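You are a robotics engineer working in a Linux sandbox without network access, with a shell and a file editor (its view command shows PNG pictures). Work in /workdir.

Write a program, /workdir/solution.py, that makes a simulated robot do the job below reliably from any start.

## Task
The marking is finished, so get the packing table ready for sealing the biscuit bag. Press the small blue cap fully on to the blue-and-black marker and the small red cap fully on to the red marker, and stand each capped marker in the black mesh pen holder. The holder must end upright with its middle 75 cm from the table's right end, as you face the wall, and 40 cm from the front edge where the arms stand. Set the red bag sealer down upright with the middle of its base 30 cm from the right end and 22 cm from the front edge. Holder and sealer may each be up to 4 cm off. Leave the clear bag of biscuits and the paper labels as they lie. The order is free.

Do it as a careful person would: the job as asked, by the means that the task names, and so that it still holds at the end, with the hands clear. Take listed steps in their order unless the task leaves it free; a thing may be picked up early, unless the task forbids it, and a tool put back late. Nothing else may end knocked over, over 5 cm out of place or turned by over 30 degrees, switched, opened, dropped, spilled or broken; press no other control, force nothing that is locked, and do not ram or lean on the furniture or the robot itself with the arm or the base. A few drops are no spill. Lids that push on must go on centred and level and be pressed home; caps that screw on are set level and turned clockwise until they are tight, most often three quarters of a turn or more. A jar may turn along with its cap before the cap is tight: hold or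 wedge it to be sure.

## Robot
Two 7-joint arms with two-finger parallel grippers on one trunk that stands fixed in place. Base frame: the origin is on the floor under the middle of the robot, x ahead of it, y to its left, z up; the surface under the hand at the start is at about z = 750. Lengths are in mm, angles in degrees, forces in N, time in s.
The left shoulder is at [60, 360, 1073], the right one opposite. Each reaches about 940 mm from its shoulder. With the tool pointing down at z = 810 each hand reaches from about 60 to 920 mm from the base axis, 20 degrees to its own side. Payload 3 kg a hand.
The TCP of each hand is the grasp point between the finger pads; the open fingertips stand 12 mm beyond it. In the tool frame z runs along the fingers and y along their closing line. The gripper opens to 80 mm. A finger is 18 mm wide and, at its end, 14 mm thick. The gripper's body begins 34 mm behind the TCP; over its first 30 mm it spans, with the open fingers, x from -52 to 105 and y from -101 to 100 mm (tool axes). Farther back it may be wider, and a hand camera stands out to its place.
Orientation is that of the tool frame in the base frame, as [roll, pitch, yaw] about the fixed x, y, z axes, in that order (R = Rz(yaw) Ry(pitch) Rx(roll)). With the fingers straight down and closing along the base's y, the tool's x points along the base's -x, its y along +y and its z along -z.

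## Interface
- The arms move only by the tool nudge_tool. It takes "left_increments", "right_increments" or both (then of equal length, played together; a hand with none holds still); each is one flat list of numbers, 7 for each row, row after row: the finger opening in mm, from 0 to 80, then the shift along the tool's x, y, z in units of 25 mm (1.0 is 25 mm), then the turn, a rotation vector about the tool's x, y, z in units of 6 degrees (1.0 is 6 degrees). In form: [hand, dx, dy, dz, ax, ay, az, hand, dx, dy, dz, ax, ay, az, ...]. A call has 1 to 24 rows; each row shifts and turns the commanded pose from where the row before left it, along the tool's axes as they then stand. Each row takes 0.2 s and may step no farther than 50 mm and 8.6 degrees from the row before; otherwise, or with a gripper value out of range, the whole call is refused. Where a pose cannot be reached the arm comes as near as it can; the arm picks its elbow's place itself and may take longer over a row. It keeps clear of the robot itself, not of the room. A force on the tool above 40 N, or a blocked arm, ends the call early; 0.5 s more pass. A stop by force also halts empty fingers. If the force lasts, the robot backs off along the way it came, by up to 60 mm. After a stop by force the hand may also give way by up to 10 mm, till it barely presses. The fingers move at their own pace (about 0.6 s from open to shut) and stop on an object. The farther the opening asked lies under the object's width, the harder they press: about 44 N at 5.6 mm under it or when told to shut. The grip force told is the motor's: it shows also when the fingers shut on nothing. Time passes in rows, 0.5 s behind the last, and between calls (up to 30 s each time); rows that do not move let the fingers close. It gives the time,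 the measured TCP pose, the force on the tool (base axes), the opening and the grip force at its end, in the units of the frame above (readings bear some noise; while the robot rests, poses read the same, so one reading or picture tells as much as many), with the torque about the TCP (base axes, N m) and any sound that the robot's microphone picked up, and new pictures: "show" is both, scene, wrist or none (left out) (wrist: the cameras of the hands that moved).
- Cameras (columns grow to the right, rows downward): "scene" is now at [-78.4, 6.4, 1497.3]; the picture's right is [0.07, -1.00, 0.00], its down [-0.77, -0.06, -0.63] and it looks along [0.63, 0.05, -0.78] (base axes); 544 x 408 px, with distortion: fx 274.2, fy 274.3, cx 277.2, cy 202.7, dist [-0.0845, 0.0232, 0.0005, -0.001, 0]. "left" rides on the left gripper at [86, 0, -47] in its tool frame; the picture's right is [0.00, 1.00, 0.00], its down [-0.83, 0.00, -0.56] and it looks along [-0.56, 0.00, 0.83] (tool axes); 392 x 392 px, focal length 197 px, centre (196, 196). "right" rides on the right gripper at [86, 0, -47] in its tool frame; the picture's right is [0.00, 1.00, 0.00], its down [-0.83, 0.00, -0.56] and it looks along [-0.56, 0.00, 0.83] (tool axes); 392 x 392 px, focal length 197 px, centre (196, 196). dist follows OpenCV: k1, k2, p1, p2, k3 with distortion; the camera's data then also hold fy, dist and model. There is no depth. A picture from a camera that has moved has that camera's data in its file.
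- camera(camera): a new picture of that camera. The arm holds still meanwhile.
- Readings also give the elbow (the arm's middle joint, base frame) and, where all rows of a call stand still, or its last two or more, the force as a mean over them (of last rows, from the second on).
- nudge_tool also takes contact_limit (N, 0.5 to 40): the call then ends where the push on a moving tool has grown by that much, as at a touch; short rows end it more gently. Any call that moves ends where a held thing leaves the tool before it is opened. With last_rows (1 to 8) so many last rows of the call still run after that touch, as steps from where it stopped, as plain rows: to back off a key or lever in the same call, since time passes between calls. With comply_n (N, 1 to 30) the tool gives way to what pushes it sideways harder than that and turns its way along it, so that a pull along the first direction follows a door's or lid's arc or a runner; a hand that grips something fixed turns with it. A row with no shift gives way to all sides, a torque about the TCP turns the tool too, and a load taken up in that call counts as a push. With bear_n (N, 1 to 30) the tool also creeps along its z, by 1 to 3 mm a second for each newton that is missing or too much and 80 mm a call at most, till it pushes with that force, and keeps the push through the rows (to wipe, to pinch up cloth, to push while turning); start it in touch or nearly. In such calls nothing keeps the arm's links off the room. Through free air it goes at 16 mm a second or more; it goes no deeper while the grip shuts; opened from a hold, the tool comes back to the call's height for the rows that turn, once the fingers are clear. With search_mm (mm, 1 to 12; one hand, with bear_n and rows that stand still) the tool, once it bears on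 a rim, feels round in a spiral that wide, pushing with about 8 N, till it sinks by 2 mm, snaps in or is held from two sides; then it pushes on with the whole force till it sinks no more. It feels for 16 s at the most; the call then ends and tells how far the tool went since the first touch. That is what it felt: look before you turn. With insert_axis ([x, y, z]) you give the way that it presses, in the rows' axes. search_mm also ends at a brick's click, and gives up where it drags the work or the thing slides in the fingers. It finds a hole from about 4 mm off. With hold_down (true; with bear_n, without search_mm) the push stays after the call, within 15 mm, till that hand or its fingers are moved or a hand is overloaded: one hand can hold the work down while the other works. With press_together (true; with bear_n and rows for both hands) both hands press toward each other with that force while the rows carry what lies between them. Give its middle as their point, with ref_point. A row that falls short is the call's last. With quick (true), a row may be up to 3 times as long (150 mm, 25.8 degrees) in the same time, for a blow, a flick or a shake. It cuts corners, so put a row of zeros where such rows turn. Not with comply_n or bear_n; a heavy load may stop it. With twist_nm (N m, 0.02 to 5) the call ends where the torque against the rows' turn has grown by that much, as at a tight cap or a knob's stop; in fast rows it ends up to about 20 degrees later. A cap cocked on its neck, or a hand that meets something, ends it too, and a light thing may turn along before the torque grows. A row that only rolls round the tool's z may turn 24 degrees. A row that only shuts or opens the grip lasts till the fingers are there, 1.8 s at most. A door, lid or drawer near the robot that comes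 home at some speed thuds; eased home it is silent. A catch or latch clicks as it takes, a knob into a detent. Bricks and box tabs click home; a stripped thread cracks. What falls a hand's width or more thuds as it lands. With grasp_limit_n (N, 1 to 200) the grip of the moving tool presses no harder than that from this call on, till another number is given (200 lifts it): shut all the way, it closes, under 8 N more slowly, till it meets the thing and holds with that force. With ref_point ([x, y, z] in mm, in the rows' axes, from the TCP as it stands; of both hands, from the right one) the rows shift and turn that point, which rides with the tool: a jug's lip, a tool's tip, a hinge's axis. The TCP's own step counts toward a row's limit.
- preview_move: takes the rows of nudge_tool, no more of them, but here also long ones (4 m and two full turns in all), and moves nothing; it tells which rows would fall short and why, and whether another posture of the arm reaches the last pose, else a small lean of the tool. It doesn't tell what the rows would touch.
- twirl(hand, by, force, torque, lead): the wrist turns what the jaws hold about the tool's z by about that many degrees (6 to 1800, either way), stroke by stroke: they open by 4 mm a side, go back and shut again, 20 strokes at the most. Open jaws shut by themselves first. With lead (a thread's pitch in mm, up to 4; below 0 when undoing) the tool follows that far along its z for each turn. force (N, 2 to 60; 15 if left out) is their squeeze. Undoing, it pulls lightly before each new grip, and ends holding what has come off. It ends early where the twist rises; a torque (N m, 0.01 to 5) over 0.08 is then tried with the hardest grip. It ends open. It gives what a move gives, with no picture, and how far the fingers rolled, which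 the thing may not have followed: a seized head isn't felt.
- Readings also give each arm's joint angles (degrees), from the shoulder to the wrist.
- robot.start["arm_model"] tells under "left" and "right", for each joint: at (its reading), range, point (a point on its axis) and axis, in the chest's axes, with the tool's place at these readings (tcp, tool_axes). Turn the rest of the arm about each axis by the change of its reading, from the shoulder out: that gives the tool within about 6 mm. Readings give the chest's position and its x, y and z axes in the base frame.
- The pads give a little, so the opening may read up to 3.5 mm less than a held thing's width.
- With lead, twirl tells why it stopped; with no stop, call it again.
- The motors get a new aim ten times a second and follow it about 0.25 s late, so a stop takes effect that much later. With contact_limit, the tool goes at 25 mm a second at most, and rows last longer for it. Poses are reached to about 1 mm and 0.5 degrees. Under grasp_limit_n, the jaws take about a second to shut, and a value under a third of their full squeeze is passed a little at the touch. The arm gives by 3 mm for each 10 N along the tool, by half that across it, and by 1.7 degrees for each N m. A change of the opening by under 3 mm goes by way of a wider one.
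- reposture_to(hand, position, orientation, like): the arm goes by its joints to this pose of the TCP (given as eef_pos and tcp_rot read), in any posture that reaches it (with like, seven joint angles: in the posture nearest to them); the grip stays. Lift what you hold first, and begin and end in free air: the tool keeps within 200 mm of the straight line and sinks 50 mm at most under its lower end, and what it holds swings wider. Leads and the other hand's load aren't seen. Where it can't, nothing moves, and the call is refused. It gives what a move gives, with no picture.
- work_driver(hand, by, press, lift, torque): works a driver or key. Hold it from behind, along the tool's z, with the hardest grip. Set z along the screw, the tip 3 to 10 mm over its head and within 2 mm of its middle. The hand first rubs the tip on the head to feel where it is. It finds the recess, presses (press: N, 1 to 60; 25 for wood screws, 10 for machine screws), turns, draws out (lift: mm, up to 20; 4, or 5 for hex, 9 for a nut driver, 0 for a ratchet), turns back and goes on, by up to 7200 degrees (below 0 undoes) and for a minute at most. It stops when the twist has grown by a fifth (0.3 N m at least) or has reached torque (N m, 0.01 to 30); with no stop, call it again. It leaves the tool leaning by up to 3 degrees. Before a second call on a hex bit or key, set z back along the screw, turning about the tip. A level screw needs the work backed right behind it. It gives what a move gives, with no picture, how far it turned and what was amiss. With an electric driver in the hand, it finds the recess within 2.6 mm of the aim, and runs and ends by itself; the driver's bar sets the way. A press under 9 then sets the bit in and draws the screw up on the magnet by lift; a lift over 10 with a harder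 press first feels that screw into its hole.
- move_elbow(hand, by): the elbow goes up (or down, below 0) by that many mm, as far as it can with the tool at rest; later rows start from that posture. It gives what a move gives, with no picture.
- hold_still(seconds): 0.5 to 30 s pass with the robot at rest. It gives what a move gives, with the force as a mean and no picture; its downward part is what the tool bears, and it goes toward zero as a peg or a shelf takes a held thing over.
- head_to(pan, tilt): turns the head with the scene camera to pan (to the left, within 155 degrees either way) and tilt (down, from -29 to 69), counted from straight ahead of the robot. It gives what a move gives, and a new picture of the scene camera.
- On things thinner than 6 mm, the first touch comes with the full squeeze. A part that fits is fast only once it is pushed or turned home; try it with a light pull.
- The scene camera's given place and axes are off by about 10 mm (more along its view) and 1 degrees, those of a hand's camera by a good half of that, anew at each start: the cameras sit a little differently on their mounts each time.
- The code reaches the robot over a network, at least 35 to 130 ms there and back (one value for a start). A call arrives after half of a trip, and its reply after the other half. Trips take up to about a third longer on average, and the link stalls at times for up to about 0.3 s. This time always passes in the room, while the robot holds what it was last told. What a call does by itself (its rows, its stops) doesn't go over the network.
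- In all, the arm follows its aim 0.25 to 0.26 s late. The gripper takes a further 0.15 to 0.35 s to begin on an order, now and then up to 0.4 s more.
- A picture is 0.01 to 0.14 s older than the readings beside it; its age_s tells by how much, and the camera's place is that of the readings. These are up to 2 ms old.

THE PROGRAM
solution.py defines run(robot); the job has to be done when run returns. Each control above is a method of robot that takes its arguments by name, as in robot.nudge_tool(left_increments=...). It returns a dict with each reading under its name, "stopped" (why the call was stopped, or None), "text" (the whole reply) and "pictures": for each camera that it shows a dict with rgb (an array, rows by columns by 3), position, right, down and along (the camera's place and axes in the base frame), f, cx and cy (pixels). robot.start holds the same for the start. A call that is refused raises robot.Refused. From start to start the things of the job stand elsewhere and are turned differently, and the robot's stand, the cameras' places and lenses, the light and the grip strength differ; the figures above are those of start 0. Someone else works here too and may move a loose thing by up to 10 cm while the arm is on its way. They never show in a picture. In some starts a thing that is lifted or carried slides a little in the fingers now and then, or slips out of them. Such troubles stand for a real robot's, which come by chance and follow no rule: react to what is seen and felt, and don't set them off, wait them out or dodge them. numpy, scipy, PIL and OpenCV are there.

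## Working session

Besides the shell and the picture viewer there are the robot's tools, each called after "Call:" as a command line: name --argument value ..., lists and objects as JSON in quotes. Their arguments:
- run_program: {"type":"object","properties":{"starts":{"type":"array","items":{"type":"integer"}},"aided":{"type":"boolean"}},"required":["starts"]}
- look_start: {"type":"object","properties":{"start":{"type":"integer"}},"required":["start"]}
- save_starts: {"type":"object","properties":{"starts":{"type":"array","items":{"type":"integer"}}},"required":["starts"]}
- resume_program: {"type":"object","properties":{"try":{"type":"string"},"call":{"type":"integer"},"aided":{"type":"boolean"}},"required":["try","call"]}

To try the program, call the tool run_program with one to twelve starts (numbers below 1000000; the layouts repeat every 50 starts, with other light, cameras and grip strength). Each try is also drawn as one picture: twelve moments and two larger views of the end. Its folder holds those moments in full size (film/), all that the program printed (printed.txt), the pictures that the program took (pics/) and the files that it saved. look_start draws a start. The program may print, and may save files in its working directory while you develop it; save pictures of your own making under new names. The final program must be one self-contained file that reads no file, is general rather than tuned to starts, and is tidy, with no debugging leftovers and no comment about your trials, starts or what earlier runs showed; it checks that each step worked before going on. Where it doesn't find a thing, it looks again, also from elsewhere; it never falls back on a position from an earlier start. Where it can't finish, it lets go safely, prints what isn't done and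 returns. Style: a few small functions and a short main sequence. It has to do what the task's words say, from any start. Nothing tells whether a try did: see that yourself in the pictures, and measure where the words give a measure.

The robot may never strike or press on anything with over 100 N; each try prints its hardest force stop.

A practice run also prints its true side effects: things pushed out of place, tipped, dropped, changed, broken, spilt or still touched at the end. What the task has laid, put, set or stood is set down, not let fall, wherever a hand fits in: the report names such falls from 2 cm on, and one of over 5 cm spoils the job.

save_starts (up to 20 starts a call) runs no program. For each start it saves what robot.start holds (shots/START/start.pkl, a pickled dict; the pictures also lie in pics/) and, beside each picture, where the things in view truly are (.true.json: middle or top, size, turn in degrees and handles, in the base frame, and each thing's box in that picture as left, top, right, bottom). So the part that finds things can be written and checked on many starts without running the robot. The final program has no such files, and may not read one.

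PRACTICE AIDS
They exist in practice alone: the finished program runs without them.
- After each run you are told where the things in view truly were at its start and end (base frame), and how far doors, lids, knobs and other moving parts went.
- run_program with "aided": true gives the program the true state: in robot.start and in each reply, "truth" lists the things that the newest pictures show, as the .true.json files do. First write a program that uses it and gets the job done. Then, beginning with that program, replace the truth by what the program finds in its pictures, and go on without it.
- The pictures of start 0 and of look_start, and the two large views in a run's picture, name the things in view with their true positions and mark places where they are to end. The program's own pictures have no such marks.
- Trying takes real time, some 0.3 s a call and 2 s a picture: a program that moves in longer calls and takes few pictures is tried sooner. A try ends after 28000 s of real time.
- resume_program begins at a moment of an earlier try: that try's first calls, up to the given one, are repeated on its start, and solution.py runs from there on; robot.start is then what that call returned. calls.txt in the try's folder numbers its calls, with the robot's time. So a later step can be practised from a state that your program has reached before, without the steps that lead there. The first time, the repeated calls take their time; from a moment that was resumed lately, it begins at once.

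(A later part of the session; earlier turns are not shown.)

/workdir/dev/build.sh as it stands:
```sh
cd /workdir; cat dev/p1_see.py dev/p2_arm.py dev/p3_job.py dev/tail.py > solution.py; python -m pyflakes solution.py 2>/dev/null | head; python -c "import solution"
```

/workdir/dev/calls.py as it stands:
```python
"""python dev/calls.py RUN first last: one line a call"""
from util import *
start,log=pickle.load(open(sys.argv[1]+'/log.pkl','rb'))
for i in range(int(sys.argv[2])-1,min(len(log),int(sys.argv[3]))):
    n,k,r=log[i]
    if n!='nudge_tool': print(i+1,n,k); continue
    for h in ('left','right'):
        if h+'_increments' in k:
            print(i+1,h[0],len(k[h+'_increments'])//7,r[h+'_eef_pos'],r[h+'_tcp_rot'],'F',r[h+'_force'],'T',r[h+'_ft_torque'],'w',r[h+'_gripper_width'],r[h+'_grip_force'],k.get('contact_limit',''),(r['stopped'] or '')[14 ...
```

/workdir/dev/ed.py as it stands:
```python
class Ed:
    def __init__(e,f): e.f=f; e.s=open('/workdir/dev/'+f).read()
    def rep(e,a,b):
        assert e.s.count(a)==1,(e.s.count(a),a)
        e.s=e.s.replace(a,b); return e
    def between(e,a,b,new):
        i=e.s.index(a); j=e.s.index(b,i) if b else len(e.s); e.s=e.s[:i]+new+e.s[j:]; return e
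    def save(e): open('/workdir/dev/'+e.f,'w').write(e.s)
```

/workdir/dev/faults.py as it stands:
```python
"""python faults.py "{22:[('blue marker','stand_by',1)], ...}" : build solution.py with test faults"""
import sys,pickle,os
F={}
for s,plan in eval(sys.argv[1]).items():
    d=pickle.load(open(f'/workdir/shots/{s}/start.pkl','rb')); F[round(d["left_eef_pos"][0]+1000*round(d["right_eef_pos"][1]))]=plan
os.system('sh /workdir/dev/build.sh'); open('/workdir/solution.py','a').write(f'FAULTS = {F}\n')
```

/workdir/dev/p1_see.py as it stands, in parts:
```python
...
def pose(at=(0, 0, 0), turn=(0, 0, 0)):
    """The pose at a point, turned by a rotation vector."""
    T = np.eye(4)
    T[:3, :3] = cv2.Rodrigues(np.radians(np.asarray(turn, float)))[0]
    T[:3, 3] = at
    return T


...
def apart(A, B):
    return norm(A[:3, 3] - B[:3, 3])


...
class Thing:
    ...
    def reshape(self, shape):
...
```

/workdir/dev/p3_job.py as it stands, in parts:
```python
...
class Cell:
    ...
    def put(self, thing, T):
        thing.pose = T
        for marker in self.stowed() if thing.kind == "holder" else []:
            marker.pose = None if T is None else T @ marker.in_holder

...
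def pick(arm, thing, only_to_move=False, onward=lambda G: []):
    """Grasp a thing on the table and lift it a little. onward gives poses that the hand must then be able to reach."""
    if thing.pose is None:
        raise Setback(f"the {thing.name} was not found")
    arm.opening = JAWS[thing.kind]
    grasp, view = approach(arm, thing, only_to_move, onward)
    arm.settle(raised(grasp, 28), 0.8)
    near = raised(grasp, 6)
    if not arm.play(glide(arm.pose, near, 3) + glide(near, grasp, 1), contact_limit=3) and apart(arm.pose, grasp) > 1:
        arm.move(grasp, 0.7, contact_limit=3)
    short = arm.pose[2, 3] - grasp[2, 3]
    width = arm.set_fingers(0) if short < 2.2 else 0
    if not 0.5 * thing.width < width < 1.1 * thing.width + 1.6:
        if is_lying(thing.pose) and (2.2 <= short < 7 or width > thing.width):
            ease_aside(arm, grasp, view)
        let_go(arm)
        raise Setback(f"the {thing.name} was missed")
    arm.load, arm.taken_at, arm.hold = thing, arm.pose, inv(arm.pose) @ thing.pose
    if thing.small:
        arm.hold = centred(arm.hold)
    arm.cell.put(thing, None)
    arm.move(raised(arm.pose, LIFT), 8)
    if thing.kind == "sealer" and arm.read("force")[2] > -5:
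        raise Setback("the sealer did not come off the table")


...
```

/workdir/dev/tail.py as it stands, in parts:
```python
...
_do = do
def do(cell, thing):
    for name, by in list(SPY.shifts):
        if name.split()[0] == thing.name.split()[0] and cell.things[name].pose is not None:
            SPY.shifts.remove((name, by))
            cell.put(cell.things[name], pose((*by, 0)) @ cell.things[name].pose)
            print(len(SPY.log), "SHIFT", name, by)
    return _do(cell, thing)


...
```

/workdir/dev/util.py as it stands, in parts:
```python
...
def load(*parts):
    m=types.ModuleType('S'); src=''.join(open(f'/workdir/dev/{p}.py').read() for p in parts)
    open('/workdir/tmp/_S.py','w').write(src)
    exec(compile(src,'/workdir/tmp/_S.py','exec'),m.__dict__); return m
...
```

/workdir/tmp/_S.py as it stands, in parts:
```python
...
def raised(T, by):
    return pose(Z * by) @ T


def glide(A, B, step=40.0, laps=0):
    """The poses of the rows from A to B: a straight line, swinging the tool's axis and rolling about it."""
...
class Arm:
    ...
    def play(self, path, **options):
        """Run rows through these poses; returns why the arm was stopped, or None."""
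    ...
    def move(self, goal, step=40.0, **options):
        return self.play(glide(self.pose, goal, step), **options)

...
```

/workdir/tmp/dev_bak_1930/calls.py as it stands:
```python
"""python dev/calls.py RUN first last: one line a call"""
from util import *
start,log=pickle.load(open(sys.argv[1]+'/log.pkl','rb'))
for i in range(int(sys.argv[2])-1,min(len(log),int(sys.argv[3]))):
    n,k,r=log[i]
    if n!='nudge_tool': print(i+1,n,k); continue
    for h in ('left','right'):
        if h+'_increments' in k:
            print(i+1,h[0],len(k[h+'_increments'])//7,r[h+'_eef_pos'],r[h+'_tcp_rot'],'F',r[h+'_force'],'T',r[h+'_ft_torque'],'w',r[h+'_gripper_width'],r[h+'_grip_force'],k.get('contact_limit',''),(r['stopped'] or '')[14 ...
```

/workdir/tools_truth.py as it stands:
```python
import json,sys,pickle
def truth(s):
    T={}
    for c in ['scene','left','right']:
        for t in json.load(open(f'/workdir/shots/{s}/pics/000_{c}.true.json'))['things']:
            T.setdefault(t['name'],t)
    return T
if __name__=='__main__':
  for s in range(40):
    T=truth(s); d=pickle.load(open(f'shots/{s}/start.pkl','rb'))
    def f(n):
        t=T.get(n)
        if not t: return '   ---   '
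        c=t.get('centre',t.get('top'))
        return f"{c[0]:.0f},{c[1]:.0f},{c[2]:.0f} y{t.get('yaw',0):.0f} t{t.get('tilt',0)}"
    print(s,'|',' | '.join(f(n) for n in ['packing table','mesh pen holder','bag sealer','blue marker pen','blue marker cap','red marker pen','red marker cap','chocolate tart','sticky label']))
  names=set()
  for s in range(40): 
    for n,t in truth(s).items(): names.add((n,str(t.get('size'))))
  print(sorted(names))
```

```bash
cd /workdir/dev; export OMP_NUM_THREADS=1 OPENBLAS_NUM_THREADS=1; python calls.py ../runs/023_start34 73 80; python - <<'E'
from util import *
start,log=pickle.load(open('../runs/023_start34/log.pkl','rb'))
n,k,r=log[76]; print(np.reshape(k['right_increments'],(-1,7))[:,1:4].T*25); print([l for l in r['text'].splitlines() if not any(l.startswith(k) for k in ('left_','right_','clock','chest','head '))], r['clock']-log[75][2]['clock'])
# all marker descents
for run in sorted(glob.glob('../runs/02[123]_*'))+sorted(glob.glob('../runs/019_*')):
    start,log=pickle.load(open(run+'/log.pkl','rb')); out=[]
    for i,(n,k,r) in enumerate(log):
        if n=='nudge_tool' and k.get('contact_limit')==3 and 'right_increments' in k and r['right_eef_pos'][2]<770:
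            out.append((len(k['right_increments'])//7,r['right_eef_pos'][2],r['right_force'][2],(r['stopped'] or '')[15:17]+('!!' if '40 N' in (r['stopped'] or '') else '')))
    print(run[8:],*out)
E
```

```text
73 r 19 [490.0, -251.1, 832.3] [180.0, 0.0, -180.0] F [0.0, -0.7, 0.5] T [0.02, -0.02, -0.02] w 21.2 0.2  
74 camera {'camera': 'right'}
75 r 2 [485.1, -249.9, 791.1] [180.0, 0.0, 179.5] F [-0.5, 0.5, -0.4] T [-0.02, -0.03, 0.03] w 21.2 0.1  
76 r 1 [486.0, -249.9, 791.3] [-180.0, 0.0, 179.0] F [0.2, 0.3, 0.3] T [-0.02, 0.0, 0.0] w 21.2 0.0  
77 r 14 [486.2, -248.8, 762.5] [-180.0, 0.0, 179.5] F [0.1, -0.3, -0.1] T [-0.04, 0.04, -0.03] w 21.2 0.1 3  14 (right hand): the force on the tool passed
78 r 5 [486.2, -248.7, 762.4] [-180.0, 0.0, 179.5] F [-0.1, -0.7, 0.3] T [0.0, 0.0, -0.02] w 8.6 25.1  
79 r 3 [486.5, -249.6, 783.7] [-180.0, 0.0, 179.5] F [0.0, 1.1, 1.2] T [0.04, 0.01, 0.03] w 8.6 25.2  
80 r 6 [518.9, -398.5, 814.5] [179.9, 0.1, -135.3] F [0.5, -0.4, 0.0] T [0.01, -0.02, 0.01] w 8.6 25.4  
[[ 0.   0.   0.   0.   0.   0.   0.   0.  -0.  -0.  -0.  -0.  -0.  -0. ]
 [-0.  -0.  -0.  -0.  -0.  -0.  -0.  -0.   0.   0.   0.   0.   0.   0. ]
 [ 2.8  2.8  2.8  2.8  2.8  2.8  2.8  2.8  1.   1.   1.   1.   1.   1. ]]
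["right joints allow a turn about the tool's z of: [150.0, -270.0]", 'stops so far: 1, the hardest at 40 N', 'stopped in row 14 (right hand): the force on the tool passed its limit at 40 N (the readings are from after the stop); the commanded pose is now the measured one'] 3.5999999999999943
021_start23 (14, 763.0, 0.5, '') (2, 762.6, 0.8, '') (14, 762.6, -0.5, '') (3, 762.5, 0.0, '') (14, 762.3, 0.5, '') (14, 763.0, -0.2, '')
021_start24 (14, 763.5, -0.4, '') (3, 762.3, 1.4, '') (14, 763.2, -0.6, '') (2, 763.1, -0.5, '')
021_start25 (14, 762.7, -0.6, '') (14, 762.5, -0.4, '') (2, 762.5, -0.7, '')
021_start26 (14, 763.1, -1.1, '') (2, 762.1, 0.1, '') (14, 762.7, 0.0, '')
022_start27 (14, 763.5, 0.1, '') (2, 762.3, 0.6, '') (14, 762.4, 1.1, '')
022_start28 (14, 762.4, 0.0, '') (2, 762.5, -0.2, '') (14, 762.4, 0.9, '')
022_start29 (14, 762.4, -0.2, '14') (14, 762.4, -0.4, '') (2, 762.3, -0.3, '')
022_start30 (14, 764.5, -0.1, '') (3, 763.1, 0.7, '') (14, 763.1, 0.3, '') (3, 762.3, 0.5, '3 ')
022_start31 (14, 764.0, -0.6, '') (3, 762.3, 0.9, '') (14, 762.8, 0.2, '')
022_start32 (14, 762.5, 0.6, '') (14, 763.9, -0.1, '') (2, 762.4, 0.2, '2 ')
023_start15 (14, 762.4, 0.7, '') (14, 762.6, -0.2, '') (2, 762.7, -0.7, '')
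023_start17 (14, 762.7, 0.5, '') (3, 762.7, -0.8, '') (14, 762.4, -0.1, '')
023_start33 (14, 762.3, -0.4, '14') (14, 762.8, 0.0, '') (2, 762.7, 0.2, '')
023_start34 (14, 764.7, -0.5, '') (4, 762.5, 0.2, '') (14, 762.5, -0.1, '14!!')
023_start35 (14, 763.8, -0.1, '') (2, 762.4, 0.1, '') (14, 762.3, 0.6, '') (2, 762.4, 0.1, '')
023_start36 (14, 763.6, 1.0, '') (2, 762.7, 0.2, '') (14, 762.9, 0.1, '') (2, 762.7, -0.5, '')
023_start37 (14, 762.9, -0.6, '') (3, 762.7, 0.9, '') (14, 762.4, -0.5, '14')
023_start39 (14, 763.6, -0.9, '') (2, 762.2, -0.8, '') (14, 762.7, 1.1, '')
019_start14 (10, 763.2, -0.4, '') (10, 762.4, 1.4, '10')
019_start16 (10, 766.9, 1.5, '10') (10, 763.2, 0.2, '') (10, 762.8, 0.9, '')
019_start19 (10, 763.4, -0.3, '') (10, 763.0, -0.9, '')
019_start20 (10, 762.9, -0.3, '') (10, 762.3, 0.6, '10!!')
019_start21 (10, 762.4, -0.1, '10') (10, 762.6, 0.3, '')
019_start38 (10, 763.1, 0.3, '') (10, 763.2, -0.4, '')
```

```bash
cd /workdir/dev; export OMP_NUM_THREADS=1 OPENBLAS_NUM_THREADS=1; cat > tmp_e.py <<'E'
from ed import Ed
Ed('p3_job.py').rep('''    near = raised(grasp, 6)
    if not arm.play(glide(arm.pose, near, 3) + glide(near, grasp, 1), contact_limit=3) and apart(arm.pose, grasp) > 1:
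        arm.move(grasp, 0.7, contact_limit=3)
''','''    near = raised(grasp, 5)
    if not arm.play(glide(arm.pose, near, 3) + glide(near, grasp, 0.5), contact_limit=3) and apart(arm.pose, grasp) > 1:
        arm.move(grasp, 0.5, contact_limit=3)
''').save()
Ed('tail.py').between('    for name, by in list(SPY.shifts):','    return _do(cell','''    for shift in list(SPY.shifts):
        name, by, when = (*shift, shift[0])[:3]
        if when.split()[0] == thing.name.split()[0] and cell.things[name].pose is not None:
            SPY.shifts.remove(shift)
            cell.put(cell.things[name], pose((*by, 0)) @ cell.things[name].pose)
            print(len(SPY.log), "SHIFT", name, by)
''').save()
E
python tmp_e.py; python faults.py "{0:[('holder','set_down>reach',0.5),('blue cap','pick',1),('red marker','pick',1)], 1:[('holder',(60,-70)),('blue cap',(-60,70)),('red marker',(-50,-80)),('sealer',(70,60)),('holder',(50,80),'blue')], 4:[('blue marker','stand_marker>touch_down',0.0),('red cap','measure_holds',0.5)], 6:[('blue marker','meet',0.9),('red marker','stand_marker>reach',0.85),('sealer','set_down>reach',0.5)]}"
```

```text
(no output)
```

Call:
run_program --starts '[0,1,4,6]' --aided true

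```text
start 0: the program ran to its end; ended at 382 s after 257 calls; force stops 0; side effects: none; picture: runs/024_start0/film.png
truly, at the start (base frame, mm): mesh pen holder middle [735.0, 239.0, 796.0], turned -12.0 degrees; packing table top [740.0, 100.0, 750.0], turned -90.0 degrees; blue marker pen middle [455.0, 180.0, 755.0], turned -90.0 degrees; red marker pen middle [585.0, -150.0, 755.0], turned -90.0 degrees; bag sealer middle [777.0, -222.0, 789.0], turned 92.0 degrees; sealer arm middle [780.0, -292.0, 919.0], turned to 0.1 degrees (shut 0.0, open 70.0); blue marker cap middle [650.0, 200.0, 763.0], turned -90.0 degrees; sticky label middle [619.0, 287.0, 752.0], turned -59.0 degrees; backing paper middle [619.0, 287.0, 750.0], turned -59.0 degrees; pillow biscuit middle [590.0, 66.0, 767.0], turned 23.0 degrees; chocolate tart middle [604.0, 68.0, 756.0], turned -72.0 degrees; pillow biscuit middle [559.0, 71.0, 755.0], turned -69.0 degrees; pillow biscuit middle [577.0, 65.0, 755.0], turned 16.0 degrees; pillow biscuit middle [584.0, 44.0, 765.0], turned 32.0 degrees; pillow biscuit middle [582.0, 50.0, 755.0], turned 27.0 degrees; pillow biscuit middle [637.0, 54.0, 755.0], turned -52.0 degrees
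truly, at the end (base frame, mm): mesh pen holder middle [801.0, 185.0, 796.0], turned -12.0 degrees; packing table top [740.0, 100.0, 750.0], turned -90.0 degrees; blue marker pen middle [768.0, 164.0, 818.0], turned 100.0 degrees; red marker pen middle [779.0, 218.0, 818.0], turned 11.0 degrees; bag sealer middle [619.0, -255.0, 789.0], turned 92.0 degrees; sealer arm middle [622.0, -326.0, 920.0], turned to 0.0 degrees (shut 0.0, open 70.0); sealer timer dial middle [615.0, -127.0, 780.0], turned to 77.1 degrees (shut 0.0, open 270.0); sticky label middle [619.0, 287.0, 752.0], turned -59.0 degrees; red marker cap middle [772.0, 230.0, 872.0], turned -47.0 degrees; blue marker cap middle [756.0, 156.0, 872.0], turned -94.0 degrees; pillow biscuit middle [559.0, 71.0, 755.0], turned -69.0 degrees; pillow biscuit middle [590.0, 66.0, 767.0], turned 23.0 degrees; pillow biscuit middle [577.0, 65.0, 755.0], turned 16.0 degrees; chocolate tart middle [604.0, 68.0, 756.0], turned -72.0 degrees; pillow biscuit middle [584.0, 44.0, 765.0], turned 32.0 degrees; pillow biscuit middle [582.0, 50.0, 755.0], turned 27.0 degrees
truly, parts that move: sealer arm turns from 0 (shut) to 70 (open) degrees: 0.1 at the start, -0 to 0.1 on the way, 0 at the end; sealer timer dial turns from 0 (shut) to 270 (open) degrees: 77.1 at the start, 77.1 to 77.1 on the way, 77.1 at the end; sealer switch pin slides from 0 (shut) to 5 (open) mm: -0 at the start, -0 to -0 on the way, -0 at the end
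19 FAULT ('holder', 'set_down>reach', 0.5)
19 SLID ('left', 'holder') [-1.5 37.6 27.4] -> [-2.8 38.2 49.7] w 2.2 z 845 down [ 0. -0.  1.] 0
42 FAULT ('blue cap', 'pick', 1)
42 SLID ('left', 'blue cap') [0.4 0.  4.5] -> [-0.  -0.  27.3] w 0.0 z 790 down [-0. -0.  1.] 0
42 SETBACK the blue cap slipped out of the fingers do>do>cap_marker>fetch>pick>move>play
78 SLID ('left', 'blue cap') [-0.  -0.  27.3] -> [-0.1 -0.2  3.8] w 9.6 z 790 down [ 0. -0.  1.] 0
118 FAULT ('red marker', 'pick', 1)
118 SLID ('right', 'red marker') [1.3 0.  8.4] -> [ 1.2 -0.1 30.4] w 0.1 z 785 down [-0.  0.  1.] 90
118 SETBACK the red marker slipped out of the fingers do>do>cap_marker>fetch>pick>move>play
139 SLID ('right', 'red marker') [ 1.2 -0.1 30.4] -> [ 0.2 -0.4  8.3] w 8.2 z 785 down [0. 0. 1.] 90
The table is ready.
calls 203 pics 41 cpu 31

start 1: the program ran to its end; ended at 302 s after 205 calls; force stops 0; side effects: none; picture: runs/024_start1/film.png
truly, at the start (base frame, mm): mesh pen holder middle [660.0, 275.0, 796.0], turned -50.0 degrees; packing table top [690.0, 50.0, 750.0], turned -90.0 degrees; blue marker pen middle [405.0, 130.0, 755.0], turned -90.0 degrees; red marker pen middle [535.0, -200.0, 755.0], turned -90.0 degrees; bag sealer middle [739.0, -351.0, 789.0], turned -82.0 degrees; sealer arm middle [729.0, -282.0, 919.0], turned to 0.1 degrees (shut 0.0, open 70.0); blue marker cap middle [600.0, 150.0, 763.0], turned -90.0 degrees; sticky label middle [570.0, 237.0, 752.0], turned -59.0 degrees; backing paper middle [570.0, 237.0, 750.0], turned -59.0 degrees; pillow biscuit middle [540.0, 16.0, 767.0], turned 23.0 degrees; red marker cap middle [570.0, -150.0, 763.0], turned -90.0 degrees; chocolate tart middle [554.0, 18.0, 756.0],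 turned -72.0 degrees; pillow biscuit middle [509.0, 21.0, 755.0], turned -69.0 degrees; pillow biscuit middle [527.0, 15.0, 755.0], turned 16.0 degrees; pillow biscuit middle [587.0, 4.0, 755.0], turned -52.0 degrees; pillow biscuit middle [534.0, -6.0, 765.0], turned 32.0 degrees
truly, at the end (base frame, mm): mesh pen holder middle [751.0, 133.0, 796.0], turned -50.0 degrees; packing table top [690.0, 50.0, 750.0], turned -90.0 degrees; blue marker pen middle [713.0, 137.0, 818.0], turned 141.0 degrees; red marker pen middle [755.0, 173.0, 819.0], turned -2.0 degrees; bag sealer middle [571.0, -326.0, 789.0], turned -82.0 degrees; sealer arm middle [561.0, -257.0, 920.0], turned to 0.1 degrees (shut 0.0, open 70.0); blue marker cap middle [697.0, 138.0, 872.0], turned -104.0 degrees; sticky label middle [570.0, 237.0, 752.0], turned -59.0 degrees; red marker cap middle [756.0, 185.0, 873.0], turned -54.0 degrees; sealer timer dial middle [589.0, -453.0, 780.0], turned to 77.1 degrees (shut 0.0, open 270.0); pillow biscuit middle [544.0, -56.0, 755.0], turned -102.0 degrees; chocolate tart middle [560.0, -32.0, 766.0], turned -33.0 degrees; pillow biscuit middle [540.0, 16.0, 767.0], turned 23.0 degrees; pillow biscuit middle [509.0, 21.0, 755.0], turned -69.0 degrees; pillow biscuit middle [527.0, 15.0, 755.0], turned 16.0 degrees; chocolate tart middle [554.0, 18.0, 756.0], turned -72.0 degrees
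truly, parts that move: sealer arm turns from 0 (shut) to 70 (open) degrees: 0.1 at the start, -0 to 0.1 on the way, 0.1 at the end; sealer timer dial turns from 0 (shut) to 270 (open) degrees: 77.1 at the start, 77.1 to 77.1 on the way, 77.1 at the end
8 SHIFT holder (60, -70)
11 SETBACK the holder is not where it was do>do>carry>pick>approach>sight
36 SHIFT blue cap (-60, 70)
36 SHIFT holder (50, 80)
86 SHIFT red marker (-50, -80)
135 SHIFT sealer (70, 60)
The table is ready.
calls 161 pics 40 cpu 34

start 4: the simulator could not run this start; take another

start 6: the simulator could not run this start; take another
```

```bash
cd /workdir; ls; ls dev; wc -l dev/p1_see.py dev/p2_arm.py dev/p3_job.py dev/tail.py; cat dev/build.sh
```

```text
dev
pics
runs
shots
solution.py
start0
tmp
tools_truth.py
build.sh
c_hold.py
c_sight.py
c_survey.py
calfit.py
calls.py
data.py
e1.py
e2.py
e3.py
e4.py
e5.py
e6.py
e7.py
e8.py
ed.py
faults.py
geo2.py
kin.py
lib0.py
mont.py
moved.py
p1_see.py
p2_arm.py
p3_job.py
padfit.py
replay.py
sealgeo.py
t_cap.py
t_false.py
t_find.py
t_h2.py
t_hold.py
t_in.py
t_insp.py
t_meas.py
t_pad.py
t_pics.py
t_s2.py
t_survey.py
t_table.py
t_top.py
tail.py
tmp_a.py
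tmp_b.py
tmp_e.py
track.py
util.py
x1.py
x2.py
x3.py
x_survey.py
  480 dev/p1_see.py
  235 dev/p2_arm.py
  574 dev/p3_job.py
  122 dev/tail.py
 1411 total
cd /workdir; cat dev/p1_see.py dev/p2_arm.py dev/p3_job.py dev/tail.py > solution.py; python -m pyflakes solution.py 2>/dev/null | head; python -c "import solution"
```

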